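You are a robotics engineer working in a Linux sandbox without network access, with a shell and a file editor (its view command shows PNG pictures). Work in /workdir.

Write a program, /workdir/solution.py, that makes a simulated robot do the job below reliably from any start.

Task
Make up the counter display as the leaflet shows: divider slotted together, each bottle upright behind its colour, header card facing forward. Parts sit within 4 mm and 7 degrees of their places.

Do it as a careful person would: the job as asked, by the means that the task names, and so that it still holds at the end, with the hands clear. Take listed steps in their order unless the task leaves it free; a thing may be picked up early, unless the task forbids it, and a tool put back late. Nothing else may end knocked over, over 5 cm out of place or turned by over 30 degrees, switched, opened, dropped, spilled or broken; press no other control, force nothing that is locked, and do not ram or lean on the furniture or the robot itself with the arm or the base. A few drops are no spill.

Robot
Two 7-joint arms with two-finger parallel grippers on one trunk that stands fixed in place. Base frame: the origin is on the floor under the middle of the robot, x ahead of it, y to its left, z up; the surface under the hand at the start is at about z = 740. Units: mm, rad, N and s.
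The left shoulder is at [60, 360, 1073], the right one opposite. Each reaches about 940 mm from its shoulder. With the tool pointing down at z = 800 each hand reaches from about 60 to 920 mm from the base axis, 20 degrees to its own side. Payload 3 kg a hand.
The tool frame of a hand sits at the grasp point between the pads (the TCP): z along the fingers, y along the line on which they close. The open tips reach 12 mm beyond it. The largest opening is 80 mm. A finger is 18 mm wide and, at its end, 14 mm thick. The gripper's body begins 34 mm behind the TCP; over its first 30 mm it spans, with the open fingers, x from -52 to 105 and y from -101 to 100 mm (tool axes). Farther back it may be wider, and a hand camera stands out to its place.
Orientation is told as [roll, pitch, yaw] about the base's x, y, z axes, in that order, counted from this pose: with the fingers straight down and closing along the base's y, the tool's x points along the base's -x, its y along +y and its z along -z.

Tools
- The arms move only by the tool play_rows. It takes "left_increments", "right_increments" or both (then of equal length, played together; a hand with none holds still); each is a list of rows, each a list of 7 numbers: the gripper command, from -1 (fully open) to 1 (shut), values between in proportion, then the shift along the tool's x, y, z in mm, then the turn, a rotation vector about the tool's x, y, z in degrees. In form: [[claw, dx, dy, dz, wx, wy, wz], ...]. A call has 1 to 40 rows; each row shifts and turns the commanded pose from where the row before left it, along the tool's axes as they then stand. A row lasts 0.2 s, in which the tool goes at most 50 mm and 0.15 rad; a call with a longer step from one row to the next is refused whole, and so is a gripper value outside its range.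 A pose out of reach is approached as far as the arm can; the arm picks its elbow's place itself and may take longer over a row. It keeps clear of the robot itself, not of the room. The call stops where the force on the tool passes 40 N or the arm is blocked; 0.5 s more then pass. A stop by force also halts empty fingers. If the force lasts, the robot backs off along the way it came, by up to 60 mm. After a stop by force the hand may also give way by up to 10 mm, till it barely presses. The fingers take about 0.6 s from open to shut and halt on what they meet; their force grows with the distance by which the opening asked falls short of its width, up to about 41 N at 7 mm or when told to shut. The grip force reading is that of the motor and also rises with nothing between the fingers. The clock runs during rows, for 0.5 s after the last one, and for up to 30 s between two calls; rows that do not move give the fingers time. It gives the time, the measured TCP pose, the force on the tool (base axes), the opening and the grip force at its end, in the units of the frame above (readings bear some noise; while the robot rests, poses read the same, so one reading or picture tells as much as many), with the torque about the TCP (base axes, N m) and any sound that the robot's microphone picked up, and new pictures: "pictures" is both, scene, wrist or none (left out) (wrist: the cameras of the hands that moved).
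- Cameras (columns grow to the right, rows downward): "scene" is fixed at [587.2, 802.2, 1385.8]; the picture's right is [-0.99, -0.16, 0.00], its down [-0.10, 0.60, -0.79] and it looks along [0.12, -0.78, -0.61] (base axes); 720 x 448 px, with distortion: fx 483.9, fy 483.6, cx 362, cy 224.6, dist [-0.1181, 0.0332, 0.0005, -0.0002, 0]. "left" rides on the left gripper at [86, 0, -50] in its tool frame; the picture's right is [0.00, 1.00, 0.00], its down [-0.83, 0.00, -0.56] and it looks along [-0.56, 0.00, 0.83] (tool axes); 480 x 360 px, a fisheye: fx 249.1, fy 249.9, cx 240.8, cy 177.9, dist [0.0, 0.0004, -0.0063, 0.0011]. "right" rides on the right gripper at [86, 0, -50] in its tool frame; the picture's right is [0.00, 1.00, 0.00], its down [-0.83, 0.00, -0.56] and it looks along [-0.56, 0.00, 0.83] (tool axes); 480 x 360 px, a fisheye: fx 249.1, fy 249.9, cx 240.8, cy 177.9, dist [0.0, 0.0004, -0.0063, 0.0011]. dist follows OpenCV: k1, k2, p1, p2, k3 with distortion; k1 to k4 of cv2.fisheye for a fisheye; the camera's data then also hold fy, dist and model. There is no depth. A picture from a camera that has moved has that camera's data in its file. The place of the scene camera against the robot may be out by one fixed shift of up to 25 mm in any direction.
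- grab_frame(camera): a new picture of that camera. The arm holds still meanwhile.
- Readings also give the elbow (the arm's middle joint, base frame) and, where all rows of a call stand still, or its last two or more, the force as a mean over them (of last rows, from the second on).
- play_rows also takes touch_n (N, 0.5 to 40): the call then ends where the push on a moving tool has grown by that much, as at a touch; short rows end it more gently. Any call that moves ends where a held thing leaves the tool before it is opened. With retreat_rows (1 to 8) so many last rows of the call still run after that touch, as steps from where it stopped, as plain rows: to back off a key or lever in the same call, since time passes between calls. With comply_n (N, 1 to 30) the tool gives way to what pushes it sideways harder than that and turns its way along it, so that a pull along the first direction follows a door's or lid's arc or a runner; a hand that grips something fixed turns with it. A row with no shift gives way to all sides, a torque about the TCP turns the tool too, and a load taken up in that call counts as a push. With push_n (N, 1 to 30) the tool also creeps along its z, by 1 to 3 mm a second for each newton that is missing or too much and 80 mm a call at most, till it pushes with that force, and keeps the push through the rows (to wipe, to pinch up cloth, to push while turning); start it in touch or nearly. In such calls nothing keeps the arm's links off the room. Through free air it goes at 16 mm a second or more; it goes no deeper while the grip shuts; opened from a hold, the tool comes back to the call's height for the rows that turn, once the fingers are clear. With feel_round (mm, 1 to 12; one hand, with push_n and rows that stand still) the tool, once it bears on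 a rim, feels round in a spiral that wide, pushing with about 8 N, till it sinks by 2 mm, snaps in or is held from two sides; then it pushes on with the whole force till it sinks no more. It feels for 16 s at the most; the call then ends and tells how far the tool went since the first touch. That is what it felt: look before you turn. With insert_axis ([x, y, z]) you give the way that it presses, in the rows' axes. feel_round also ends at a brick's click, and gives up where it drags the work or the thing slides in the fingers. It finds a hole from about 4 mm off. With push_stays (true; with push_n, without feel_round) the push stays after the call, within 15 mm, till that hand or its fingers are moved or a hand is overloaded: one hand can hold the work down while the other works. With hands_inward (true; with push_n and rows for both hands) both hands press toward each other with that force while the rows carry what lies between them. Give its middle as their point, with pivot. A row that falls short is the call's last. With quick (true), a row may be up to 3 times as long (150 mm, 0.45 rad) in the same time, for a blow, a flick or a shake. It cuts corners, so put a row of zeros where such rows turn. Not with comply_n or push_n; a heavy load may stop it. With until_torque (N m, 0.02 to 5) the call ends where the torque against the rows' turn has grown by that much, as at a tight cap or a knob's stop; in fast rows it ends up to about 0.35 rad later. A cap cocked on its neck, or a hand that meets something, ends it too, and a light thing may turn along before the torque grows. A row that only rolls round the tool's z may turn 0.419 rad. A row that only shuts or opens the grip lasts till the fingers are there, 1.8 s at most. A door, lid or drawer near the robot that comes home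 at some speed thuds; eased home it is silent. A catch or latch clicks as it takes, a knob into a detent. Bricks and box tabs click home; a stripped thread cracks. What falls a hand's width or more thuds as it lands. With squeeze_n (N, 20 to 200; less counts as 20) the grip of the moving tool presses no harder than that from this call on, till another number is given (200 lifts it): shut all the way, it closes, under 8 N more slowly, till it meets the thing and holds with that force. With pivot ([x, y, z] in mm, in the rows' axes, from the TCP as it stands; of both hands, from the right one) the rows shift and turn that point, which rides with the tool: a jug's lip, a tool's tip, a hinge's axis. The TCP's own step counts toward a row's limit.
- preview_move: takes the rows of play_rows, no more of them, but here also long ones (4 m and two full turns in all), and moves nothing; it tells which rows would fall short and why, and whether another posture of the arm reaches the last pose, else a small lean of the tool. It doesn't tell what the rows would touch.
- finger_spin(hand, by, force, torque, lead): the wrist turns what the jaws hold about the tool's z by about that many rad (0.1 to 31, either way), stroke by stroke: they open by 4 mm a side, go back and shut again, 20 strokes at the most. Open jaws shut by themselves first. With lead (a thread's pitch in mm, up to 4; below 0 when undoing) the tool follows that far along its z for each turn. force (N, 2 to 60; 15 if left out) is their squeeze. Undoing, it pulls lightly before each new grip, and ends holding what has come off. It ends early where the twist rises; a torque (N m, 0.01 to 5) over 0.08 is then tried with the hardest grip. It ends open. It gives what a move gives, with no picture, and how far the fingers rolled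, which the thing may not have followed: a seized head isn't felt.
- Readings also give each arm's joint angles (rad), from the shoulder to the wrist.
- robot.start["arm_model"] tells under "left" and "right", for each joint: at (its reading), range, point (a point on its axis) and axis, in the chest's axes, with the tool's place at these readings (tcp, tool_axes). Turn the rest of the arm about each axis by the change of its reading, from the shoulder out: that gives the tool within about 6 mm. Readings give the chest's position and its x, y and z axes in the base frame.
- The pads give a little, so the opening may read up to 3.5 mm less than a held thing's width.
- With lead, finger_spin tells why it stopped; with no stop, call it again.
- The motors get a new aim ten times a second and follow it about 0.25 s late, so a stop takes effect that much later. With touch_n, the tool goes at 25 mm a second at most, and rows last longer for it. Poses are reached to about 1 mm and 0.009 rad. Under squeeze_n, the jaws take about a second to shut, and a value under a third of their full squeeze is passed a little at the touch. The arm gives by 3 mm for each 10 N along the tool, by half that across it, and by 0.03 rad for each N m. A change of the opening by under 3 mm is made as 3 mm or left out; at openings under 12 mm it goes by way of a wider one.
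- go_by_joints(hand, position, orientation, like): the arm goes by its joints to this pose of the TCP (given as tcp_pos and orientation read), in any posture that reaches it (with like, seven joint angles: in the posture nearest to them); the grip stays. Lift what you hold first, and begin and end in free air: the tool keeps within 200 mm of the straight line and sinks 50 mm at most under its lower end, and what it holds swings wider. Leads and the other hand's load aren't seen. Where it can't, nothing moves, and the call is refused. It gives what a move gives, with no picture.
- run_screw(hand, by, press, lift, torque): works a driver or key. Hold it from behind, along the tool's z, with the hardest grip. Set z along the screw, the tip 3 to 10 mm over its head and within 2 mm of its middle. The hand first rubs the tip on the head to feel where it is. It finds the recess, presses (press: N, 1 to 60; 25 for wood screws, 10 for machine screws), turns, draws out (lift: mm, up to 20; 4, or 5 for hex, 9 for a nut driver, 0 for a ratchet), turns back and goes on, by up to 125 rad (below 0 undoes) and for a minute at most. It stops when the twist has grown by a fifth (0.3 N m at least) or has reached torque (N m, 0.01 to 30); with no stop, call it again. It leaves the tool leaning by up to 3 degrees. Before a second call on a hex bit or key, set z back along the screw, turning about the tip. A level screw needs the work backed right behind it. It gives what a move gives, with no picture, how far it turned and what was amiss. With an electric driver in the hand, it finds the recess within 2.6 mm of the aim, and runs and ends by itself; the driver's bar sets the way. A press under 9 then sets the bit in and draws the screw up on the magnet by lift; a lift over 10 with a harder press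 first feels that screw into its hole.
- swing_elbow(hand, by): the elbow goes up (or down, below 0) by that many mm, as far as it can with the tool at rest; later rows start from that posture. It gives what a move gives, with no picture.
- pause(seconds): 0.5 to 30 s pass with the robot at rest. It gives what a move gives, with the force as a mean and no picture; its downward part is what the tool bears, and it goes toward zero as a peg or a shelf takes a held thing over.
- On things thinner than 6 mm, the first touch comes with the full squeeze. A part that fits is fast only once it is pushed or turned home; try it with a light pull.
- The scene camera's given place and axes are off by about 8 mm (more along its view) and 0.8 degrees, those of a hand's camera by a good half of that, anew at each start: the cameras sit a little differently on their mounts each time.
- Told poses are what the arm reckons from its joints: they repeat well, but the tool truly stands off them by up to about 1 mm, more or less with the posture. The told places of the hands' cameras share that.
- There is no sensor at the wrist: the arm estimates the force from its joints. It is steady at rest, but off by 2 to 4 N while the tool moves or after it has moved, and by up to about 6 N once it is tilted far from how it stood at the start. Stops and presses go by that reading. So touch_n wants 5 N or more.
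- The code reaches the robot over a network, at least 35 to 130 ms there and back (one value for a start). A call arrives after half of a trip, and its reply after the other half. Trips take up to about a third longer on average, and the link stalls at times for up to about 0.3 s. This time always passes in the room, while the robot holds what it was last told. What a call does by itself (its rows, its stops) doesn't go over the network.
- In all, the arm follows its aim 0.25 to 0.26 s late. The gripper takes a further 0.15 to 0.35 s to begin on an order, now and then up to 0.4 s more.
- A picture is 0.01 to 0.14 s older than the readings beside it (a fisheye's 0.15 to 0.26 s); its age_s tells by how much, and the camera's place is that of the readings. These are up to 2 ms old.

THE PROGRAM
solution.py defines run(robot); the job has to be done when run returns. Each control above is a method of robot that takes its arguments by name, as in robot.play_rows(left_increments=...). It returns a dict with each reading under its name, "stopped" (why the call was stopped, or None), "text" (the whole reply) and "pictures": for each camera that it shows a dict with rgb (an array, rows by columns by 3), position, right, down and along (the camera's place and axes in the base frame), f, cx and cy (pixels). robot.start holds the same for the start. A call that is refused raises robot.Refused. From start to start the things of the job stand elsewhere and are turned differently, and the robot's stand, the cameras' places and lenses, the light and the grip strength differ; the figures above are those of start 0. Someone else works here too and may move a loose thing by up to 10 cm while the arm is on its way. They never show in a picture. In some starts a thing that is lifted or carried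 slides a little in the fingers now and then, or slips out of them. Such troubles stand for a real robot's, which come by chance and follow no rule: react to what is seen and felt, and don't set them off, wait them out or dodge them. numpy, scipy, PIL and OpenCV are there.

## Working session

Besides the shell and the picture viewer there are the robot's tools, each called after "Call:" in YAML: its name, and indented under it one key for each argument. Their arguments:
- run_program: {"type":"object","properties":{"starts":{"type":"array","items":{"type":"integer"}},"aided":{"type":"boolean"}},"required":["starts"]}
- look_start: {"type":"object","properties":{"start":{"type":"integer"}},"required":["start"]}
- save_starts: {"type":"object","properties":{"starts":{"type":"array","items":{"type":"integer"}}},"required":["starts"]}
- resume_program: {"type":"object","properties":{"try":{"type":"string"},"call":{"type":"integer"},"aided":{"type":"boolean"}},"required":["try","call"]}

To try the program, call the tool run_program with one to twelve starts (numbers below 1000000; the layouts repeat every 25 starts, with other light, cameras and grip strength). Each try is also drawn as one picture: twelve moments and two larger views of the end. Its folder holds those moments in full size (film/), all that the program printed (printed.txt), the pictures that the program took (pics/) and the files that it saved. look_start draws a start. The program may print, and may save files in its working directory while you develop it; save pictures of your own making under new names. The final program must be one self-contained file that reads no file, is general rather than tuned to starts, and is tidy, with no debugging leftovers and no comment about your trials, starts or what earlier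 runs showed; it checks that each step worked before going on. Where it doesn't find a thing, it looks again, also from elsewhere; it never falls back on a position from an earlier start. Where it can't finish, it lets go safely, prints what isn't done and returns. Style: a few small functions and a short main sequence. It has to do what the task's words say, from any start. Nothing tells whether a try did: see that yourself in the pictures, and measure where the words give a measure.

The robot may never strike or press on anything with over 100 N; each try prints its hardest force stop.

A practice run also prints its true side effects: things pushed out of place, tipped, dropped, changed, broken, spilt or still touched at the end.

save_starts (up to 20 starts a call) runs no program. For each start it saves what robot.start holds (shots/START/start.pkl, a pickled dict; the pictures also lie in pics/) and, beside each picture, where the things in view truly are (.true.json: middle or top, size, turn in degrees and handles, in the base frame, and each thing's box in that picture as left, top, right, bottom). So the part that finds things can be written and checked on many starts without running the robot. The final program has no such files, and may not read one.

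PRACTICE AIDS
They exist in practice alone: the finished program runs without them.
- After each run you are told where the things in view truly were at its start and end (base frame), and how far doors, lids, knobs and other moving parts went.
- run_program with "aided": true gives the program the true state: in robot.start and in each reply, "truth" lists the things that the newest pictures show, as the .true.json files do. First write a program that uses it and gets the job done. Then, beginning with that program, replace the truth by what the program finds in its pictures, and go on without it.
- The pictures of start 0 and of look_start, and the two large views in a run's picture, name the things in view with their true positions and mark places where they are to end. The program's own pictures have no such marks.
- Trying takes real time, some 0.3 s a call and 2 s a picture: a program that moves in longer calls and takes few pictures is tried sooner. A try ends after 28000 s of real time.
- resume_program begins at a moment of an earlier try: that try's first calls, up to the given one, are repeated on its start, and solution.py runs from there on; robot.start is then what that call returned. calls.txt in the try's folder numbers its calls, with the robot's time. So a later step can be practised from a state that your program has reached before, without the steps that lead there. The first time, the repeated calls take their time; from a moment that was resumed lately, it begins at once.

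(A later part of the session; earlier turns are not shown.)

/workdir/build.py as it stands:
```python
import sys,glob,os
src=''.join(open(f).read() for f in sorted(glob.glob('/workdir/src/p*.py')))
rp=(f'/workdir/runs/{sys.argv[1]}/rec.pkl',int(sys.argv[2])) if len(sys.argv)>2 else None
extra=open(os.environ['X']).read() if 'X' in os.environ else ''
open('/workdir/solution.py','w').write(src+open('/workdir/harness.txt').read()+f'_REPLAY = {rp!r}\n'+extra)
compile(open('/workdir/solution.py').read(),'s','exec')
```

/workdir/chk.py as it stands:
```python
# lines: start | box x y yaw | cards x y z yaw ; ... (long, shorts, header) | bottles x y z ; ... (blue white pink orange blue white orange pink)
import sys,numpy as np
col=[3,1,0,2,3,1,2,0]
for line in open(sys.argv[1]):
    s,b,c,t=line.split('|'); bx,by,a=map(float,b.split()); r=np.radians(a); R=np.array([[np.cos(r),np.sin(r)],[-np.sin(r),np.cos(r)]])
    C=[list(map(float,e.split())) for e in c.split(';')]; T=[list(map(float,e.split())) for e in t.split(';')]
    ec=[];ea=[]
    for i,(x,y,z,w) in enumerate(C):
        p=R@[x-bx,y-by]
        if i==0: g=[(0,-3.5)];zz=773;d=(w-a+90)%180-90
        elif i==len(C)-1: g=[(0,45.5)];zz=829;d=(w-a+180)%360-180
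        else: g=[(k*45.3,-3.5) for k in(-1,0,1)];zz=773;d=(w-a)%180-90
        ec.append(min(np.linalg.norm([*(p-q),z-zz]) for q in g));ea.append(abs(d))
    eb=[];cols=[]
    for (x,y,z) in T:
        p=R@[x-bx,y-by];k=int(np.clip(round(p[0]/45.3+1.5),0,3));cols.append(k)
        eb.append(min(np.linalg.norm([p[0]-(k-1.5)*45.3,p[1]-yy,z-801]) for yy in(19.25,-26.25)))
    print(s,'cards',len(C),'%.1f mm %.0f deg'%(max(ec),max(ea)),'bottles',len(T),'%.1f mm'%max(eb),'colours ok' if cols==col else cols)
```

Call:
run_program:
  starts: [287,288,289,290,291,292,293,294,295,296,297,298]

```text
start 287: the program ran to its end; ended at 829 s after 558 calls; force stops 0; side effects: none; picture: runs/075_start287/film.png
truly, at the start (base frame, mm): counter box middle [693.0, -20.0, 771.0], turned 176.0 degrees; long divider strip middle [709.0, 255.0, 777.0], turned -111.0 degrees; short divider strip middle [555.0, 313.0, 777.0], turned -111.0 degrees; short divider strip middle [606.0, 294.0, 777.0], turned -111.0 degrees; short divider strip middle [658.0, 274.0, 777.0], turned -111.0 degrees; header card middle [759.0, 236.0, 833.0], turned -111.0 degrees; blue display bottle middle [553.0, -132.0, 797.0], turned -97.0 degrees; white display bottle middle [464.0, -262.0, 797.0], turned -56.0 degrees; pink display bottle middle [457.0, -451.0, 797.0], turned 125.0 degrees; orange display bottle middle [592.0, -233.0, 797.0], turned 110.0 degrees; blue display bottle middle [537.0, -440.0, 797.0], turned -104.0 degrees; white display bottle middle [763.0, -199.0, 797.0], turned -95.0 degrees; orange display bottle middle [776.0, -323.0, 797.0], turned -89.0 degrees; pink display bottle middle [666.0, -416.0, 797.0], turned -106.0 degrees; purple display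 bottle middle [575.0, -332.0, 797.0], turned -67.0 degrees; strip stand middle [658.0, 274.0, 752.0], turned -111.0 degrees
truly, at the end (base frame, mm): counter box middle [641.0, 11.0, 771.0], turned 178.0 degrees; long divider strip middle [640.0, 14.0, 773.0], turned 178.0 degrees; short divider strip middle [640.0, 14.0, 773.0], turned -91.0 degrees; short divider strip middle [686.0, 13.0, 773.0], turned -90.0 degrees; short divider strip middle [595.0, 15.0, 773.0], turned -93.0 degrees; header card middle [639.0, -35.0, 829.0], turned 178.0 degrees; blue display bottle middle [571.0, -6.0, 801.0], turned 102.0 degrees; white display bottle middle [663.0, 36.0, 801.0], turned 153.0 degrees; pink display bottle middle [707.0, 36.0, 801.0], turned 1.0 degrees; orange display bottle middle [616.0, -8.0, 801.0], turned -40.0 degrees; blue display bottle middle [572.0, 39.0, 801.0], turned 129.0 degrees; white display bottle middle [661.0, -10.0, 801.0], turned 116.0 degrees; orange display bottle middle [618.0, 38.0, 801.0], turned 131.0 degrees; pink display bottle middle [707.0, -10.0, 801.0], turned 122.0 degrees; purple display bottle middle [575.0, -332.0, 797.0], turned -67.0 degrees
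The display is made up.

start 288: the program ran to its end; ended at 1184 s after 761 calls; force stops 0; side effects: none; picture: runs/075_start288/film.png
truly, at the start (base frame, mm): counter box middle [733.0, -54.0, 771.0], turned -162.0 degrees; long divider strip middle [866.0, 152.0, 777.0], turned -103.0 degrees; short divider strip middle [705.0, 189.0, 777.0], turned -103.0 degrees; short divider strip middle [759.0, 176.0, 777.0], turned -103.0 degrees; short divider strip middle [812.0, 164.0, 777.0], turned -103.0 degrees; header card middle [918.0, 140.0, 833.0], turned -103.0 degrees; blue display bottle middle [731.0, -198.0, 797.0], turned -104.0 degrees; white display bottle middle [649.0, -393.0, 797.0], turned -93.0 degrees; pink display bottle middle [583.0, -437.0, 797.0], turned -78.0 degrees; orange display bottle middle [630.0, -284.0, 797.0], turned -100.0 degrees; blue display bottle middle [700.0, -456.0, 797.0], turned -74.0 degrees; white display bottle middle [801.0, -243.0, 797.0], turned -97.0 degrees; orange display bottle middle [816.0, -344.0, 797.0], turned -99.0 degrees; pink display bottle middle [817.0, -453.0, 797.0], turned -35.0 degrees; purple display bottle middle [725.0, -382.0, 797.0], turned -67.0 degrees; strip stand middle [812.0, 164.0, 752.0], turned -103.0 degrees
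truly, at the end (base frame, mm): counter box middle [680.0, -37.0, 771.0], turned -87.0 degrees; long divider strip middle [677.0, -37.0, 773.0], turned -87.0 degrees; short divider strip middle [677.0, -37.0, 773.0], turned 3.0 degrees; short divider strip middle [675.0, 9.0, 773.0], turned 4.0 degrees; short divider strip middle [679.0, -82.0, 773.0], turned -177.0 degrees; header card middle [726.0, -35.0, 829.0], turned -87.0 degrees; blue display bottle middle [703.0, -104.0, 801.0], turned -160.0 degrees; white display bottle middle [654.0, -16.0, 801.0], turned -132.0 degrees; pink display bottle middle [696.0, 32.0, 801.0], turned -112.0 degrees; orange display bottle middle [700.0, -59.0, 801.0], turned -150.0 degrees; blue display bottle middle [658.0, -107.0, 801.0], turned -108.0 degrees; white display bottle middle [700.0, -14.0, 801.0], turned -149.0 degrees; orange display bottle middle [655.0, -61.0, 801.0], turned -142.0 degrees; pink display bottle middle [652.0, 29.0, 801.0], turned -88.0 degrees; purple display bottle middle [725.0, -382.0, 797.0], turned -67.0 degrees
The display is made up.

start 289: the program ran to its end; ended at 929 s after 665 calls; force stops 0; side effects: none; picture: runs/075_start289/film.png
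truly, at the start (base frame, mm): counter box middle [631.0, 3.0, 771.0], turned -16.0 degrees; long divider strip middle [796.0, 160.0, 777.0], turned -100.0 degrees; short divider strip middle [633.0, 189.0, 777.0], turned -100.0 degrees; short divider strip middle [687.0, 179.0, 777.0], turned -100.0 degrees; short divider strip middle [741.0, 169.0, 777.0], turned -100.0 degrees; header card middle [848.0, 150.0, 833.0], turned -100.0 degrees; blue display bottle middle [529.0, -192.0, 797.0], turned -137.0 degrees; white display bottle middle [607.0, -243.0, 797.0], turned -44.0 degrees; pink display bottle middle [604.0, -486.0, 797.0], turned -82.0 degrees; orange display bottle middle [766.0, -148.0, 797.0], turned -91.0 degrees; blue display bottle middle [566.0, -335.0, 797.0], turned 176.0 degrees; white display bottle middle [808.0, -244.0, 797.0], turned -95.0 degrees; orange display bottle middle [743.0, -292.0, 797.0], turned -97.0 degrees; pink display bottle middle [814.0, -422.0, 797.0], turned -83.0 degrees; purple display bottle middle [675.0, -332.0, 797.0], turned -67.0 degrees; strip stand middle [741.0, 169.0, 752.0], turned -100.0 degrees
truly, at the end (base frame, mm): counter box middle [638.0, 9.0, 771.0], turned -16.0 degrees; long divider strip middle [638.0, 5.0, 773.0], turned -16.0 degrees; short divider strip middle [638.0, 5.0, 773.0], turned 74.0 degrees; short divider strip middle [594.0, 18.0, 773.0], turned 75.0 degrees; short divider strip middle [681.0, -7.0, 773.0], turned 73.0 degrees; header card middle [651.0, 52.0, 829.0], turned -16.0 degrees; blue display bottle middle [710.0, 8.0, 801.0], turned -127.0 degrees; white display bottle middle [623.0, 33.0, 801.0], turned -27.0 degrees; pink display bottle middle [566.0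, 3.0, 801.0], turned -40.0 degrees; orange display bottle middle [666.0, 21.0, 801.0], turned -79.0 degrees; blue display bottle middle [697.0, -36.0, 801.0], turned -171.0 degrees; white display bottle middle [610.0, -10.0, 801.0], turned -75.0 degrees; orange display bottle middle [653.0, -22.0, 801.0], turned -84.0 degrees; pink display bottle middle [579.0, 46.0, 801.0], turned -50.0 degrees; purple display bottle middle [675.0, -332.0, 797.0], turned -67.0 degrees
The display is made up.

start 290: the program ran to its end; ended at 805 s after 576 calls; force stops 0; side effects: none; picture: runs/075_start290/film.png
truly, at the start (base frame, mm): counter box middle [606.0, -11.0, 771.0], turned -138.0 degrees; long divider strip middle [769.0, 160.0, 777.0], turned -99.0 degrees; short divider strip middle [606.0, 186.0, 777.0], turned -99.0 degrees; short divider strip middle [660.0, 177.0, 777.0], turned -99.0 degrees; short divider strip middle [714.0, 169.0, 777.0], turned -99.0 degrees; header card middle [821.0, 152.0, 833.0], turned -99.0 degrees; blue display bottle middle [591.0, -266.0, 797.0], turned -118.0 degrees; white display bottle middle [600.0, -389.0, 797.0], turned -5.0 degrees; pink display bottle middle [522.0, -358.0, 797.0], turned -64.0 degrees; orange display bottle middle [771.0, -181.0, 797.0], turned -106.0 degrees; blue display bottle middle [590.0, -474.0, 797.0], turned -92.0 degrees; white display bottle middle [704.0, -173.0, 797.0], turned -104.0 degrees; orange display bottle middle [823.0, -336.0, 797.0], turned -122.0 degrees; pink display bottle middle [818.0, -484.0, 797.0], turned -44.0 degrees; purple display bottle middle [675.0, -382.0, 797.0], turned -67.0 degrees; strip stand middle [714.0, 169.0, 752.0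], turned -99.0 degrees
truly, at the end (base frame, mm): counter box middle [607.0, -16.0, 771.0], turned -137.0 degrees; long divider strip middle [605.0, -14.0, 773.0], turned -137.0 degrees; short divider strip middle [605.0, -14.0, 773.0], turned -48.0 degrees; short divider strip middle [638.0, 17.0, 773.0], turned -46.0 degrees; short divider strip middle [572.0, -45.0, 773.0], turned -48.0 degrees; header card middle [637.0, -49.0, 829.0], turned -137.0 degrees; blue display bottle middle [571.0, -76.0, 801.0], turned -129.0 degrees; white display bottle middle [607.0, 19.0, 801.0], turned -4.0 degrees; pink display bottle middle [669.0, 16.0, 801.0], turned -66.0 degrees; orange display bottle middle [604.0, -46.0, 801.0], turned -122.0 degrees; blue display bottle middle [541.0, -44.0, 801.0], turned -82.0 degrees; white display bottle middle [637.0, -15.0, 801.0], turned -122.0 degrees; orange display bottle middle [575.0, -12.0, 801.0], turned -125.0 degrees; pink display bottle middle [638.0, 48.0, 801.0], turned -37.0 degrees; purple display bottle middle [675.0, -382.0, 797.0], turned -67.0 degrees
The display is made up.

start 291: the program ran to its end; ended at 1282 s after 844 calls; force stops 0; side effects: none; picture: runs/075_start291/film.png
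truly, at the start (base frame, mm): counter box middle [669.0, -39.0, 771.0], turned -93.0 degrees; long divider strip middle [796.0, 205.0, 777.0], turned -121.0 degrees; short divider strip middle [654.0, 289.0, 777.0], turned -121.0 degrees; short divider strip middle [702.0, 261.0, 777.0], turned -121.0 degrees; short divider strip middle [749.0, 233.0, 777.0], turned -121.0 degrees; header card middle [842.0, 178.0, 833.0], turned -121.0 degrees; blue display bottle middle [703.0, -223.0, 797.0], turned -151.0 degrees; white display bottle middle [606.0, -370.0, 797.0], turned -103.0 degrees; pink display bottle middle [615.0, -471.0, 797.0], turned -88.0 degrees; orange display bottle middle [658.0, -294.0, 797.0], turned -74.0 degrees; blue display bottle middle [695.0, -479.0, 797.0], turned -96.0 degrees; white display bottle middle [853.0, -218.0, 797.0], turned -86.0 degrees; orange display bottle middle [808.0, -367.0, 797.0], turned 124.0 degrees; pink display bottle middle [796.0, -498.0, 797.0], turned -99.0 degrees; purple display bottle middle [675.0, -382.0, 797.0], turned -67.0 degrees; strip stand middle [749.0, 233.0, 752.0], turned -121.0 degrees
truly, at the end (base frame, mm): counter box middle [673.0, -43.0, 771.0], turned -94.0 degrees; long divider strip middle [669.0, -42.0, 773.0], turned -94.0 degrees; short divider strip middle [669.0, -42.0, 773.0], turned -4.0 degrees; short divider strip middle [672.0, 3.0, 773.0], turned -4.0 degrees; short divider strip middle [666.0, -87.0, 773.0], turned 176.0 degrees; header card middle [716.0, -47.0, 829.0], turned -94.0 degrees; blue display bottle middle [687.0, -111.0, 801.0], turned 147.0 degrees; white display bottle middle [649.0, -17.0, 801.0], turned -151.0 degrees; pink display bottle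 middle [698.0, 24.0, 801.0], turned -126.0 degrees; orange display bottle middle [691.0, -66.0, 801.0], turned -130.0 degrees; blue display bottle middle [642.0, -108.0, 801.0], turned -134.0 degrees; white display bottle middle [694.0, -21.0, 801.0], turned -154.0 degrees; orange display bottle middle [646.0, -62.0, 801.0], turned 75.0 degrees; pink display bottle middle [651.0, 28.0, 801.0], turned -137.0 degrees; purple display bottle middle [675.0, -382.0, 797.0], turned -67.0 degrees
The display is made up.

start 292: the program ran to its end; ended at 882 s after 604 calls; force stops 0; side effects: none; picture: runs/075_start292/film.png
truly, at the start (base frame, mm): counter box middle [667.0, -54.0, 771.0], turned 157.0 degrees; long divider strip middle [761.0, 183.0, 777.0], turned -100.0 degrees; short divider strip middle [599.0, 210.0, 777.0], turned -100.0 degrees; short divider strip middle [653.0, 201.0, 777.0], turned -100.0 degrees; short divider strip middle [707.0, 192.0, 777.0], turned -100.0 degrees; header card middle [814.0, 174.0, 833.0], turned -100.0 degrees; blue display bottle middle [585.0, -187.0, 797.0], turned -123.0 degrees; white display bottle middle [585.0, -302.0, 797.0], turned -67.0 degrees; pink display bottle middle [646.0, -407.0, 797.0], turned 65.0 degrees; orange display bottle middle [702.0, -184.0, 797.0], turned -122.0 degrees; blue display bottle middle [652.0, -274.0, 797.0], turned -83.0 degrees; white display bottle middle [820.0, -113.0, 797.0], turned -62.0 degrees; orange display bottle middle [818.0, -197.0, 797.0], turned 94.0 degrees; pink display bottle middle [842.0, -325.0, 797.0], turned -24.0 degrees; strip stand middle [707.0, 192.0, 752.0], turned -100.0 degrees; purple display bottle middle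 [725.0, -282.0, 797.0], turned -67.0 degrees
truly, at the end (base frame, mm): counter box middle [655.0, -38.0, 771.0], turned 128.0 degrees; long divider strip middle [658.0, -36.0, 773.0], turned -52.0 degrees; short divider strip middle [658.0, -36.0, 773.0], turned -139.0 degrees; short divider strip middle [686.0, -71.0, 773.0], turned 38.0 degrees; short divider strip middle [631.0, 0.0, 773.0], turned -142.0 degrees; header card middle [619.0, -66.0, 829.0], turned 128.0 degrees; blue display bottle middle [598.0, 3.0, 801.0], turned 31.0 degrees; white display bottle middle [689.0, -40.0, 801.0], turned 99.0 degrees; pink display bottle middle [718.0, -77.0, 801.0], turned -118.0 degrees; orange display bottle middle [627.0, -34.0, 801.0], turned 36.0 degrees; blue display bottle middle [634.0, 31.0, 801.0], turned 82.0 degrees; white display bottle middle [654.0, -68.0, 801.0], turned 94.0 degrees; orange display bottle middle [662.0, -4.0, 801.0], turned -106.0 degrees; pink display bottle middle [681.0, -104.0, 801.0], turned 146.0 degrees
The display is made up.

start 293: the program ran to its end; ended at 1071 s after 750 calls; force stops 0; side effects: none; picture: runs/075_start293/film.png
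truly, at the start (base frame, mm): counter box middle [782.0, 11.0, 771.0], turned -24.0 degrees; long divider strip middle [836.0, 267.0, 777.0], turned -82.0 degrees; short divider strip middle [673.0, 246.0, 777.0], turned -82.0 degrees; short divider strip middle [727.0, 253.0, 777.0], turned -82.0 degrees; short divider strip middle [782.0, 260.0, 777.0], turned -82.0 degrees; header card middle [889.0, 274.0, 833.0], turned -82.0 degrees; blue display bottle middle [620.0, -146.0, 797.0], turned -117.0 degrees; white display bottle middle [598.0, -327.0, 797.0], turned 13.0 degrees; pink display bottle middle [759.0, -483.0, 797.0], turned -88.0 degrees; orange display bottle middle [809.0, -131.0, 797.0], turned -72.0 degrees; blue display bottle middle [609.0, -411.0, 797.0], turned 14.0 degrees; white display bottle middle [914.0, -121.0, 797.0], turned -114.0 degrees; orange display bottle middle [849.0, -275.0, 797.0], turned -96.0 degrees; pink display bottle middle [929.0, -372.0, 797.0], turned -42.0 degrees; purple display bottle middle [725.0, -332.0, 797.0], turned -67.0 degrees; strip stand middle [782.0, 260.0, 752.0], turned -82.0 degrees
truly, at the end (base frame, mm): counter box middle [681.0, 10.0, 771.0], turned -25.0 degrees; long divider strip middle [680.0, 6.0, 773.0], turned 155.0 degrees; short divider strip middle [680.0, 6.0, 773.0], turned 64.0 degrees; short divider strip middle [639.0, 25.0, 773.0], turned 66.0 degrees; short divider strip middle [720.0, -13.0, 773.0], turned 64.0 degrees; header card middle [701.0, 51.0, 829.0], turned -25.0 degrees; blue display bottle middle [751.0, -1.0, 801.0], turned -118.0 degrees; white display bottle middle [650.0, -4.0, 801.0], turned 29.0 degrees; pink display bottle middle [609.0, 14.0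, 801.0], turned -58.0 degrees; orange display bottle middle [710.0, 18.0, 801.0], turned -69.0 degrees; blue display bottle middle [731.0, -43.0, 801.0], turned -34.0 degrees; white display bottle middle [669.0, 37.0, 801.0], turned -116.0 degrees; orange display bottle middle [690.0, -24.0, 801.0], turned -82.0 degrees; pink display bottle middle [628.0, 56.0, 801.0], turned -21.0 degrees
The display is made up.

start 294: the program ran to its end; ended at 897 s after 591 calls; force stops 0; side effects: none; picture: runs/075_start294/film.png
truly, at the start (base frame, mm): counter box middle [779.0, -81.0, 771.0], turned 48.0 degrees; long divider strip middle [750.0, 144.0, 777.0], turned -86.0 degrees; short divider strip middle [586.0, 131.0, 777.0], turned -86.0 degrees; short divider strip middle [640.0, 136.0, 777.0], turned -86.0 degrees; short divider strip middle [695.0, 140.0, 777.0], turned -86.0 degrees; header card middle [803.0, 148.0, 833.0], turned -86.0 degrees; blue display bottle middle [637.0, -163.0, 797.0], turned -118.0 degrees; white display bottle middle [552.0, -368.0, 797.0], turned -107.0 degrees; pink display bottle middle [558.0, -469.0, 797.0], turned -128.0 degrees; orange display bottle middle [632.0, -262.0, 797.0], turned -126.0 degrees; blue display bottle middle [669.0, -529.0, 797.0], turned -120.0 degrees; white display bottle middle [777.0, -243.0, 797.0], turned -104.0 degrees; orange display bottle middle [749.0, -315.0, 797.0], turned -114.0 degrees; pink display bottle middle [794.0, -429.0, 797.0], turned -55.0 degrees; purple display bottle middle [675.0, -382.0, 797.0], turned -67.0 degrees; strip stand middle [695.0, 140.0, 752.0], turned -86.0 degrees
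truly, at the end (base frame, mm): counter box middle [658.0, -11.0, 771.0], turned 48.0 degrees; long divider strip middle [661.0, -13.0, 773.0], turned 48.0 degrees; short divider strip middle [661.0, -13.0, 773.0], turned 139.0 degrees; short divider strip middle [631.0, -46.0, 773.0], turned 141.0 degrees; short divider strip middle [691.0, 20.0, 773.0], turned 138.0 degrees; header card middle [624.0, 20.0, 829.0], turned 48.0 degrees; blue display bottle middle [689.0, 53.0, 801.0], turned -44.0 degrees; white display bottle middle [663.0, -45.0, 801.0], turned -13.0 degrees; pink display bottle middle [634.0, -77.0, 801.0], turned -22.0 degrees; orange display bottle middle [659.0, 20.0, 801.0], turned -42.0 degrees; blue display bottle middle [723.0, 23.0, 801.0], turned -11.0 degrees; white display bottle middle [629.0, -14.0, 801.0], turned -19.0 degrees; orange display bottle middle [693.0, -10.0, 801.0], turned -24.0 degrees; pink display bottle middle [598.0, -48.0, 801.0], turned 44.0 degrees; purple display bottle middle [675.0, -382.0, 797.0], turned -67.0 degrees
The display is made up.

start 295: the program ran to its end; ended at 777 s after 557 calls; force stops 0; side effects: none; picture: runs/075_start295/film.png
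truly, at the start (base frame, mm): counter box middle [692.0, -89.0, 771.0], turned -105.0 degrees; long divider strip middle [724.0, 258.0, 777.0], turned -65.0 degrees; short divider strip middle [575.0, 188.0, 777.0], turned -65.0 degrees; short divider strip middle [625.0, 211.0, 777.0], turned -65.0 degrees; short divider strip middle [674.0, 235.0, 777.0], turned -65.0 degrees; header card middle [773.0, 280.0, 833.0], turned -65.0 degrees; blue display bottle middle [528.0, -254.0, 797.0], turned -104.0 degrees; white display bottle middle [561.0, -337.0, 797.0], turned 89.0 degrees; pink display bottle middle [489.0, -401.0, 797.0], turned -86.0 degrees; orange display bottle middle [621.0, -268.0, 797.0], turned -100.0 degrees; blue display bottle middle [620.0, -401.0, 797.0], turned -106.0 degrees; white display bottle middle [766.0, -250.0, 797.0], turned -69.0 degrees; orange display bottle middle [784.0, -315.0, 797.0], turned -81.0 degrees; pink display bottle middle [762.0, -446.0, 797.0], turned -93.0 degrees; purple display bottle middle [625.0, -332.0, 797.0], turned -67.0 degrees
truly, at the end (base frame, mm): counter box middle [657.0, -63.0, 771.0], turned -108.0 degrees; long divider strip middle [653.0, -62.0, 773.0], turned -108.0 degrees; short divider strip middle [653.0, -62.0, 773.0], turned -17.0 degrees; short divider strip middle [667.0, -19.0, 773.0], turned -16.0 degrees; short divider strip middle [639.0, -105.0, 773.0], turned -17.0 degrees; header card middle [699.0, -77.0, 829.0], turned -108.0 degrees; blue display bottle middle [653.0, -134.0, 801.0], turned -180.0 degrees; white display bottle middle [638.0, -34.0, 801.0], turned 23.0 degrees; pink display bottle middle [695.0, -3.0, 801.0], turned -143.0 degrees; orange display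 bottle middle [666.0, -91.0, 801.0], turned -172.0 degrees; blue display bottle middle [611.0, -120.0, 801.0], turned -165.0 degrees; white display bottle middle [681.0, -48.0, 801.0], turned -140.0 degrees; orange display bottle middle [625.0, -78.0, 801.0], turned -147.0 degrees; pink display bottle middle [652.0, 9.0, 801.0], turned -148.0 degrees; purple display bottle middle [625.0, -332.0, 797.0], turned -67.0 degrees
The display is made up.

start 296: the program ran to its end; ended at 884 s after 576 calls; force stops 0; side effects: none; picture: runs/075_start296/film.png
truly, at the start (base frame, mm): counter box middle [608.0, 54.0, 771.0], turned 175.0 degrees; long divider strip middle [769.0, 325.0, 777.0], turned -105.0 degrees; short divider strip middle [610.0, 368.0, 777.0], turned -105.0 degrees; short divider strip middle [663.0, 354.0, 777.0], turned -105.0 degrees; short divider strip middle [716.0, 340.0, 777.0], turned -105.0 degrees; header card middle [821.0, 312.0, 833.0], turned -105.0 degrees; blue display bottle middle [629.0, -109.0, 797.0], turned -100.0 degrees; white display bottle middle [493.0, -185.0, 797.0], turned -81.0 degrees; pink display bottle middle [550.0, -408.0, 797.0], turned -25.0 degrees; orange display bottle middle [727.0, -63.0, 797.0], turned 91.0 degrees; blue display bottle middle [650.0, -415.0, 797.0], turned -113.0 degrees; white display bottle middle [670.0, -183.0, 797.0], turned -56.0 degrees; orange display bottle middle [819.0, -257.0, 797.0], turned -130.0 degrees; pink display bottle middle [702.0, -327.0, 797.0], turned 104.0 degrees; purple display bottle middle [625.0, -282.0, 797.0], turned -67.0 degrees; strip stand middle [716.0, 340.0, 752.0], turned -105.0 degrees
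truly, at the end (base frame, mm): counter box middle [608.0, 61.0, 771.0], turned 176.0 degrees; long divider strip middle [609.0, 64.0, 773.0], turned 175.0 degrees; short divider strip middle [608.0, 64.0, 773.0], turned -95.0 degrees; short divider strip middle [653.0, 60.0, 773.0], turned -95.0 degrees; short divider strip middle [563.0, 68.0, 773.0], turned -94.0 degrees; header card middle [604.0, 16.0, 829.0], turned 175.0 degrees; blue display bottle middle [539.0, 47.0, 801.0], turned 97.0 degrees; white display bottle middle [632.0, 86.0, 801.0], turned 118.0 degrees; pink display bottle middle [678.0, 81.0, 801.0], turned -159.0 degrees; orange display bottle middle [583.0, 43.0, 801.0], turned -72.0 degrees; blue display bottle middle [543.0, 93.0, 801.0], turned 113.0 degrees; white display bottle middle [629.0, 40.0, 801.0], turned 148.0 degrees; orange display bottle middle [588.0, 90.0, 801.0], turned 82.0 degrees; pink display bottle middle [674.0, 37.0, 801.0], turned -38.0 degrees; purple display bottle middle [625.0, -282.0, 797.0], turned -67.0 degrees
The display is made up.

start 297: the program ran to its end; ended at 831 s after 568 calls; force stops 0; side effects: none; picture: runs/075_start297/film.png
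truly, at the start (base frame, mm): counter box middle [690.0, 91.0, 771.0], turned 95.0 degrees; long divider strip middle [635.0, 319.0, 777.0], turned -89.0 degrees; short divider strip middle [470.0, 316.0, 777.0], turned -89.0 degrees; short divider strip middle [525.0, 317.0, 777.0], turned -89.0 degrees; short divider strip middle [580.0, 318.0, 777.0], turned -89.0 degrees; header card middle [689.0, 320.0, 833.0], turned -89.0 degrees; blue display bottle middle [497.0, -98.0, 797.0], turned -142.0 degrees; white display bottle middle [481.0, -187.0, 797.0], turned -88.0 degrees; pink display bottle middle [555.0, -316.0, 797.0], turned -59.0 degrees; orange display bottle middle [569.0, -88.0, 797.0], turned -115.0 degrees; blue display bottle middle [553.0, -241.0, 797.0], turned -100.0 degrees; white display bottle middle [637.0, -209.0, 797.0], turned -67.0 degrees; orange display bottle middle [782.0, -274.0, 797.0], turned -37.0 degrees; pink display bottle middle [727.0, -405.0, 797.0], turned -75.0 degrees; purple display bottle middle [625.0, -282.0, 797.0], turned -67.0 degrees; strip stand middle [580.0, 318.0, 752.0], turned -89.0 degrees
truly, at the end (base frame, mm): counter box middle [643.0, 70.0, 771.0], turned 140.0 degrees; long divider strip middle [645.0, 73.0, 773.0], turned 140.0 degrees; short divider strip middle [646.0, 73.0, 773.0], turned -128.0 degrees; short divider strip middle [680.0, 44.0, 773.0], turned -130.0 degrees; short divider strip middle [611.0, 102.0, 773.0], turned -131.0 degrees; header card middle [614.0, 36.0, 829.0], turned 140.0 degrees; blue display bottle middle [578.0, 99.0, 801.0], turned 13.0 degrees; white display bottle middle [676.0, 77.0, 801.0], turned 75.0 degrees; pink display bottle middle [682.0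, 12.0, 801.0], turned 121.0 degrees; orange display bottle middle [614.0, 71.0, 801.0], turned 42.0 degrees; blue display bottle middle [607.0, 134.0, 801.0], turned 73.0 degrees; white display bottle middle [649.0, 41.0, 801.0], turned 104.0 degrees; orange display bottle middle [643.0, 106.0, 801.0], turned 142.0 degrees; pink display bottle middle [712.0, 47.0, 801.0], turned 114.0 degrees; strip stand middle [581.0, 318.0, 752.0], turned -89.0 degrees; purple display bottle middle [625.0, -282.0, 797.0], turned -67.0 degrees
The display is made up.

start 298: the program ran to its end; ended at 1020 s after 714 calls; force stops 0; side effects: none; picture: runs/075_start298/film.png
truly, at the start (base frame, mm): counter box middle [671.0, 78.0, 771.0], turned -82.0 degrees; long divider strip middle [781.0, 248.0, 777.0], turned -89.0 degrees; short divider strip middle [616.0, 244.0, 777.0], turned -89.0 degrees; short divider strip middle [671.0, 245.0, 777.0], turned -89.0 degrees; short divider strip middle [726.0, 247.0, 777.0], turned -89.0 degrees; header card middle [834.0, 249.0, 833.0], turned -89.0 degrees; blue display bottle middle [623.0, -258.0, 797.0], turned -102.0 degrees; white display bottle middle [625.0, -332.0, 797.0], turned -75.0 degrees; pink display bottle middle [618.0, -442.0, 797.0], turned -68.0 degrees; orange display bottle middle [707.0, -125.0, 797.0], turned -120.0 degrees; blue display bottle middle [740.0, -411.0, 797.0], turned -82.0 degrees; white display bottle middle [840.0, -184.0, 797.0], turned 122.0 degrees; orange display bottle middle [825.0, -258.0, 797.0], turned 15.0 degrees; pink display bottle middle [867.0, -325.0, 797.0], turned -80.0 degrees; purple display bottle middle [725.0, -332.0, 797.0], turned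 -67.0 degrees; strip stand middle [726.0, 247.0, 752.0], turned -89.0 degrees
truly, at the end (base frame, mm): counter box middle [670.0, 76.0, 771.0], turned -64.0 degrees; long divider strip middle [667.0, 74.0, 773.0], turned -64.0 degrees; short divider strip middle [667.0, 74.0, 773.0], turned 26.0 degrees; short divider strip middle [647.0, 115.0, 773.0], turned 27.0 degrees; short divider strip middle [687.0, 33.0, 773.0], turned 25.0 degrees; header card middle [710.0, 95.0, 829.0], turned -64.0 degrees; blue display bottle middle [718.0, 23.0, 801.0], turned -131.0 degrees; white display bottle middle [678.0, 105.0, 801.0], turned -97.0 degrees; pink display bottle middle [616.0, 125.0, 801.0], turned -77.0 degrees; orange display bottle middle [697.0, 63.0, 801.0], turned 35.0 degrees; blue display bottle middle [676.0, 3.0, 801.0], turned -98.0 degrees; white display bottle middle [637.0, 84.0, 801.0], turned 90.0 degrees; orange display bottle middle [658.0, 44.0, 801.0], turned -9.0 degrees; pink display bottle middle [657.0, 145.0, 801.0], turned -101.0 degrees
The display is made up.
```

```bash
cd /workdir && cat > e075.txt <<'EOF'
287|641 11 178|640 14 773 178;640 14 773 -91;686 13 773 -90;595 15 773 -93;639 -35 829 178|571 -6 801;663 36 801;707 36 801;616 -8 801;572 39 801;661 -10 801;618 38 801;707 -10 801
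288|680 -37 -87|677 -37 773 -87;677 -37 773 3;675 9 773 4;679 -82 773 -177;726 -35 829 -87|703 -104 801;654 -16 801;696 32 801;700 -59 801;658 -107 801;700 -14 801;655 -61 801;652 29 801
289|638 9 -16|638 5 773 -16;638 5 773 74;594 18 773 75;681 -7 773 73;651 52 829 -16|710 8 801;623 33 801;566 3 801;666 21 801;697 -36 801;610 -10 801;653 -22 801;579 46 801
290|607 -16 -137|605 -14 773 -137;605 -14 773 -48;638 17 773 -46;572 -45 773 -48;637 -49 829 -137|571 -76 801;607 19 801;669 16 801;604 -46 801;541 -44 801;637 -15 801;575 -12 801;638 48 801
291|673 -43 -94|669 -42 773 -94;669 -42 773 -4;672 3 773 -4;666 -87 773 176;716 -47 829 -94|687 -111 801;649 -17 801;698 24 801;691 -66 801;642 -108 801;694 -21 801;646 -62 801;651 28 801
292|655 -38 128|658 -36 773 -52;658 -36 773 -139;686 -71 773 38;631 0 773 -142;619 -66 829 128|598 3 801;689 -40 801;718 -77 801;627 -34 801;634 31 801;654 -68 801;662 -4 801;681 -104 801
293|681 10 -25|680 6 773 155;680 6 773 64;639 25 773 66;720 -13 773 64;701 51 829 -25|751 -1 801;650 -4 801;609 14 801;710 18 801;731 -43 801;669 37 801;690 -24 801;628 56 801
294|658 -11 48|661 -13 773 48;661 -13 773 139;631 -46 773 141;691 20 773 138;624 20 829 48|689 53 801;663 -45 801;634 -77 801;659 20 801;723 23 801;629 -14 801;693 -10 801;598 -48 801
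295|657 -63 -108|653 -62 773 -108;653 -62 773 -17;667 -19 773 -16;639 -105 773 -17;699 -77 829 -108|653 -134 801;638 -34 801;695 -3 801;666 -91 801;611 -120 801;681 -48 801;625 -78 801;652 9 801
296|608 61 176|609 64 773 175;608 64 773 -95;653 60 773 -95;563 68 773 -94;604 16 829 175|539 47 801;632 86 801;678 81 801;583 43 801;543 93 801;629 40 801;588 90 801;674 37 801
297|643 70 140|645 73 773 140;646 73 773 -128;680 44 773 -130;611 102 773 -131;614 36 829 140|578 99 801;676 77 801;682 12 801;614 71 801;607 134 801;649 41 801;643 106 801;712 47 801
298|670 76 -64|667 74 773 -64;667 74 773 26;647 115 773 27;687 33 773 25;710 95 829 -64|718 23 801;678 105 801;616 125 801;697 63 801;676 3 801;637 84 801;658 44 801;657 145 801
EOF
python chk.py e075.txt; ./sm 075
```

```text
287 cards 5 1.4 mm 2 deg bottles 8 3.0 mm colours ok
288 cards 5 1.3 mm 1 deg bottles 8 2.1 mm colours ok
289 cards 5 1.2 mm 1 deg bottles 8 1.6 mm colours ok
290 cards 5 1.1 mm 1 deg bottles 8 2.5 mm colours ok
291 cards 5 2.5 mm 0 deg bottles 8 1.9 mm colours ok
292 cards 5 1.1 mm 3 deg bottles 8 2.3 mm colours ok
293 cards 5 1.1 mm 1 deg bottles 8 1.1 mm colours ok
294 cards 5 1.2 mm 3 deg bottles 8 2.8 mm colours ok
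295 cards 5 1.3 mm 2 deg bottles 8 2.4 mm colours ok
296 cards 5 1.4 mm 1 deg bottles 8 1.5 mm colours ok
297 cards 5 0.9 mm 2 deg bottles 8 1.9 mm colours ok
298 cards 5 1.3 mm 1 deg bottles 8 1.7 mm colours ok
== 075_start287
558 cpu 58.22
== 075_start288
516 SETBACK something slipped out of the right hand
553 SETBACK something slipped out of the right hand
606 SETBACK something slipped out of the right hand
761 cpu 88.53
== 075_start289
448 SETBACK a bottle doesn't go in
470 SETBACK a bottle doesn't go in
491 SETBACK a bottle doesn't go in
539 SETBACK a bottle doesn't go in
665 cpu 59.69
== 075_start290
576 cpu 54.90
== 075_start291
570 SETBACK something slipped out of the left hand
601 retreat stand 0.00 [-40.0 120.0] 91.34 1.99
650 drag [856.0 171.7 0.00 844.1 367.8 13.8 837.0 485.5 22.0] [812.5 183.1 753.3 0.0 0.0 -60.0]
688 drag [843.4 358.4 0.00 837.0 485.5 22.0 837.0 485.5 22.0] [798.5 361.4 753.6 0.0 0.0 -30.0]
726 drag [840.3 460.7 0.00 837.0 485.5 0.00 837.0 485.5 0.00] [795.9 453.1 754.7 0.0 0.0 -30.0]
767 loose grip [-78.5 0.0 42.3 0.0 -90.0 0.0] [783.5 540.4 746.2 -39.0 -0.9 9.8] 3 48
778 quarters 1 [1.4 0.38 -0.11 0.40]
844 cpu 93.56
== 075_start292
604 cpu 57.84
== 075_start293
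389 SETBACK a bottle doesn't go in
569 SETBACK something slipped out of the right hand
750 cpu 68.11
== 075_start294
147 from side [2.0 -0.6 14.1] 1.89 near [5.0 -0.9 0.6] 1.12
159 from side [1.1 -0.5 -0.5] 1.96 near [1.0 -0.5 -0.6] 1.95
591 cpu 67.16
== 075_start295
557 cpu 54.90
== 075_start296
576 cpu 55.52
== 075_start297
133 from side [1.8 -0.7 0.6] 1.93 near [1.8 -0.7 0.6] 1.92
568 cpu 62.28
== 075_start298
306 SETBACK something slipped out of the right hand
419 SETBACK the box is not where it was
714 cpu 71.60
```

```bash
cd /workdir && W=150 ./lg 075_start289 425 580 | head -110
```

```text
427 confirm box [637.4 6.1 -16.3] moved [0.2 0.0 0.1] 0.98
427   bottle white [608.2 -12.4] 0.67 1.00
432   bottle orange [740.6 -293.7] 0.80 0.78
432 bottle grip [740.6 -293.7 833.5 0.0 0.0 5.6] 0.00
435   bottle orange [740.4 -293.6] 0.80 0.83
441 bottle_in_hand [0.4 -0.8 -93.5 0.0 0.0 0.0] 0.49
444 confirm box [637.4 5.9 -16.5] moved [0.1 -0.1 -0.2] 0.97
444 set down [755.0 -180.0 850.0 0.0 0.0 13.6]
448 SETBACK a bottle doesn't go in
453   bottle orange [757.8 -182.6] 0.84 0.86
453 bottle grip [757.8 -182.6 833.5 0.0 0.0 14.3] 0.00
456   bottle orange [757.7 -182.7] 0.82 0.80
462 bottle_in_hand [0.8 -0.6 -93.5 -0.0 0.0 0.0] 0.74
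463   r [650.7 -25.5 967.5 0.0 0.0 28.5] e [14.3 -142.3 -83.2 0.2 -0.1 -10.7] g 5.20 F (-0.10 -1.60 0.90) stopped in row 4 (right hand): the held thin
466 confirm box [637.6 5.7 -16.3] moved [0.2 -0.2 0.2] 0.95
466 set down [680.0 -210.0 850.0 0.0 0.0 12.6]
470 SETBACK a bottle doesn't go in
475   bottle orange [684.5 -217.9] 0.87 0.80
475 bottle grip [684.5 -217.9 833.5 0.0 0.0 12.8] 0.00
478   bottle orange [684.6 -217.6] 0.79 0.83
484 bottle_in_hand [0.2 -0.3 -93.5 -0.0 0.0 0.0] 0.69
487 confirm box [637.5 5.8 -16.5] moved [-0.0 0.1 -0.1] 0.97
487 set down [755.0 -180.0 850.0 0.0 0.0 13.7]
491 SETBACK a bottle doesn't go in
496   bottle orange [748.2 -172.1] 0.88 0.83
496 bottle grip [748.2 -172.1 833.5 0.0 0.0 15.3] 0.00
499   bottle orange [748.0 -171.8] 0.84 0.83
505 bottle_in_hand [1.1 -0.5 -93.5 0.0 0.0 0.0] 0.67
508 confirm box [637.7 5.7 -16.5] moved [0.2 -0.0 0.0] 0.97
508 bottle_in_hand [0.4 -0.6 -93.5 0.0 0.0 0.0] 0.76
511 confirm box [637.6 6.1 -16.3] moved [-0.2 0.3 0.1] 0.97
511 bottle_in_hand [0.5 -0.3 -93.5 -0.0 0.0 0.0] 0.65
513 seated [0.4 0.5 -0.1 -0.1 -0.1 -0.1]
518 confirm box [637.5 6.5 -16.3] moved [-0.2 0.4 0.0] 0.97
518   bottle orange [651.4 -24.2] 0.78 0.82
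523   bottle blue [564.6 -336.0] 0.82 0.75
523 bottle grip [564.6 -336.0 833.5 0.0 0.0 2.7] 0.00
526   bottle blue [564.7 -336.0] 0.79 0.75
532 bottle_in_hand [0.6 -0.5 -93.5 -0.0 0.0 -0.0] 0.73
535 confirm box [637.5 5.6 -16.3] moved [0.2 -0.9 0.0] 0.76
535 set down [800.0 -150.0 850.0 0.0 0.0 17.5]
539 SETBACK a bottle doesn't go in
544   bottle blue [804.0 -148.4] 0.25 0.00
544   bottle blue [774.1 -155.9] 0.75 0.83
544   spot blue up [774.1 -155.9] 1.36 0.75 lying [804.9 -149.4] 0.98 0.30
544 bottle grip [774.1 -155.9 833.5 0.0 0.0 15.9] 0.00
549   bottle blue [774.0 -156.0] 0.80 0.81
555 bottle_in_hand [1.5 -0.7 -93.5 -0.0 0.0 -0.0] 0.73
558 confirm box [637.1 5.8 -16.3] moved [-0.4 0.0 -0.0] 0.96
558 bottle_in_hand [-0.1 -0.7 -93.5 -0.0 0.0 -0.0] 0.65
561 confirm box [637.3 6.0 -16.2] moved [0.1 0.2 0.1] 0.94
561 bottle_in_hand [0.4 -0.5 -93.5 -0.0 0.0 -0.0] 0.68
563 seated [0.2 -0.6 0.4 0.1 0.1 -0.1]
568 confirm box [637.4 6.1 -16.3] moved [0.1 0.1 -0.0] 0.95
568   bottle blue [695.5 -38.5] 0.78 0.75
573   bottle pink [602.2 -486.6] 0.81 0.83
573 bottle grip [602.2 -486.6 833.5 0.0 0.0 -13.1] 0.00
576   bottle pink [602.4 -486.5] 0.78 0.83
```

View /workdir/runs/075_start289/film.png

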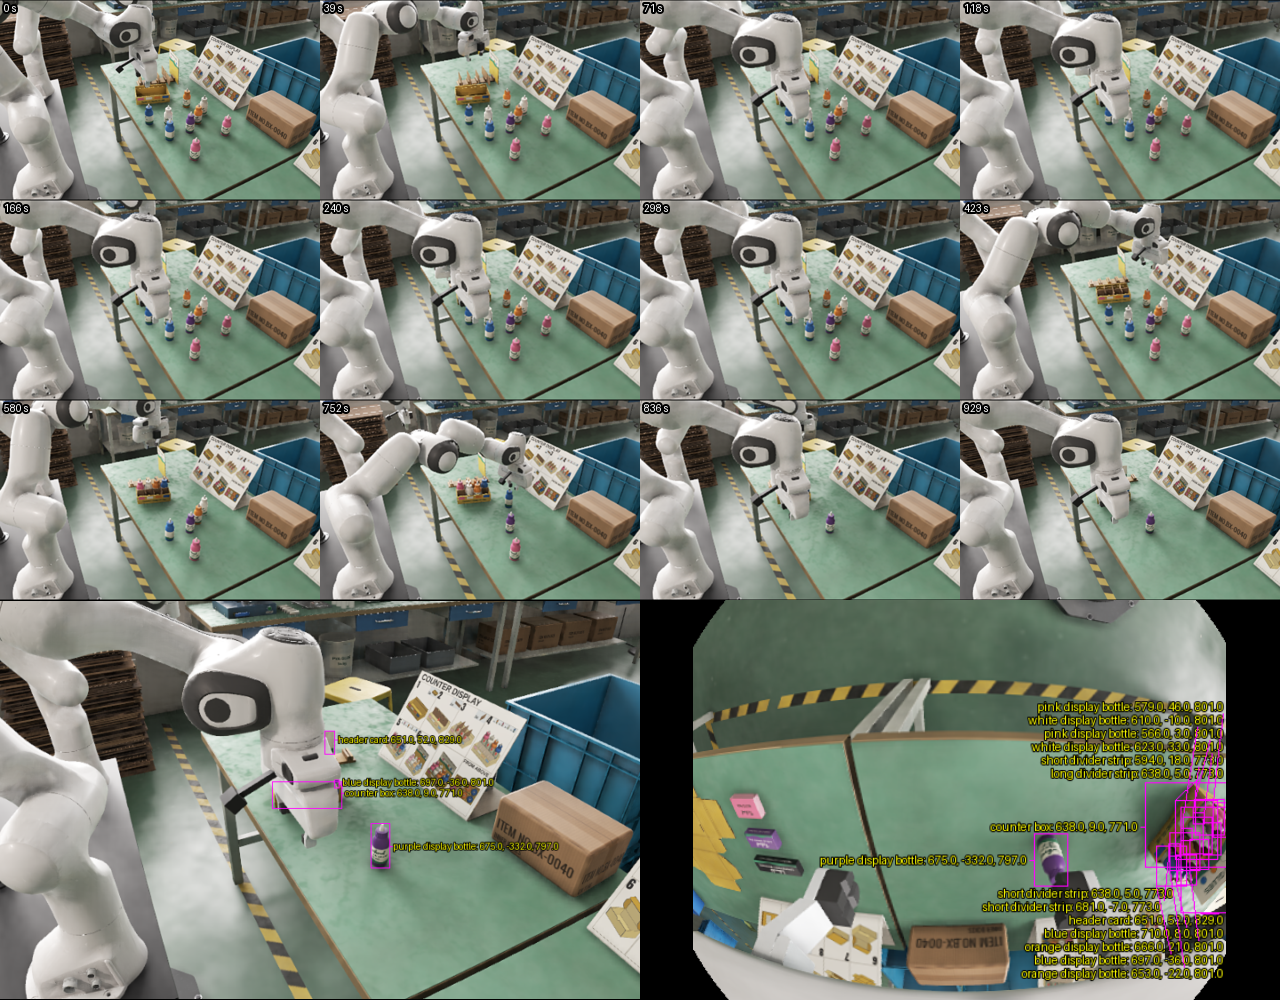

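```bash
cd /workdir && python final.py write && cp solution.py solution_075_clean.py && python build.py
```

```text
unused ['run']
lines 2329 False
```

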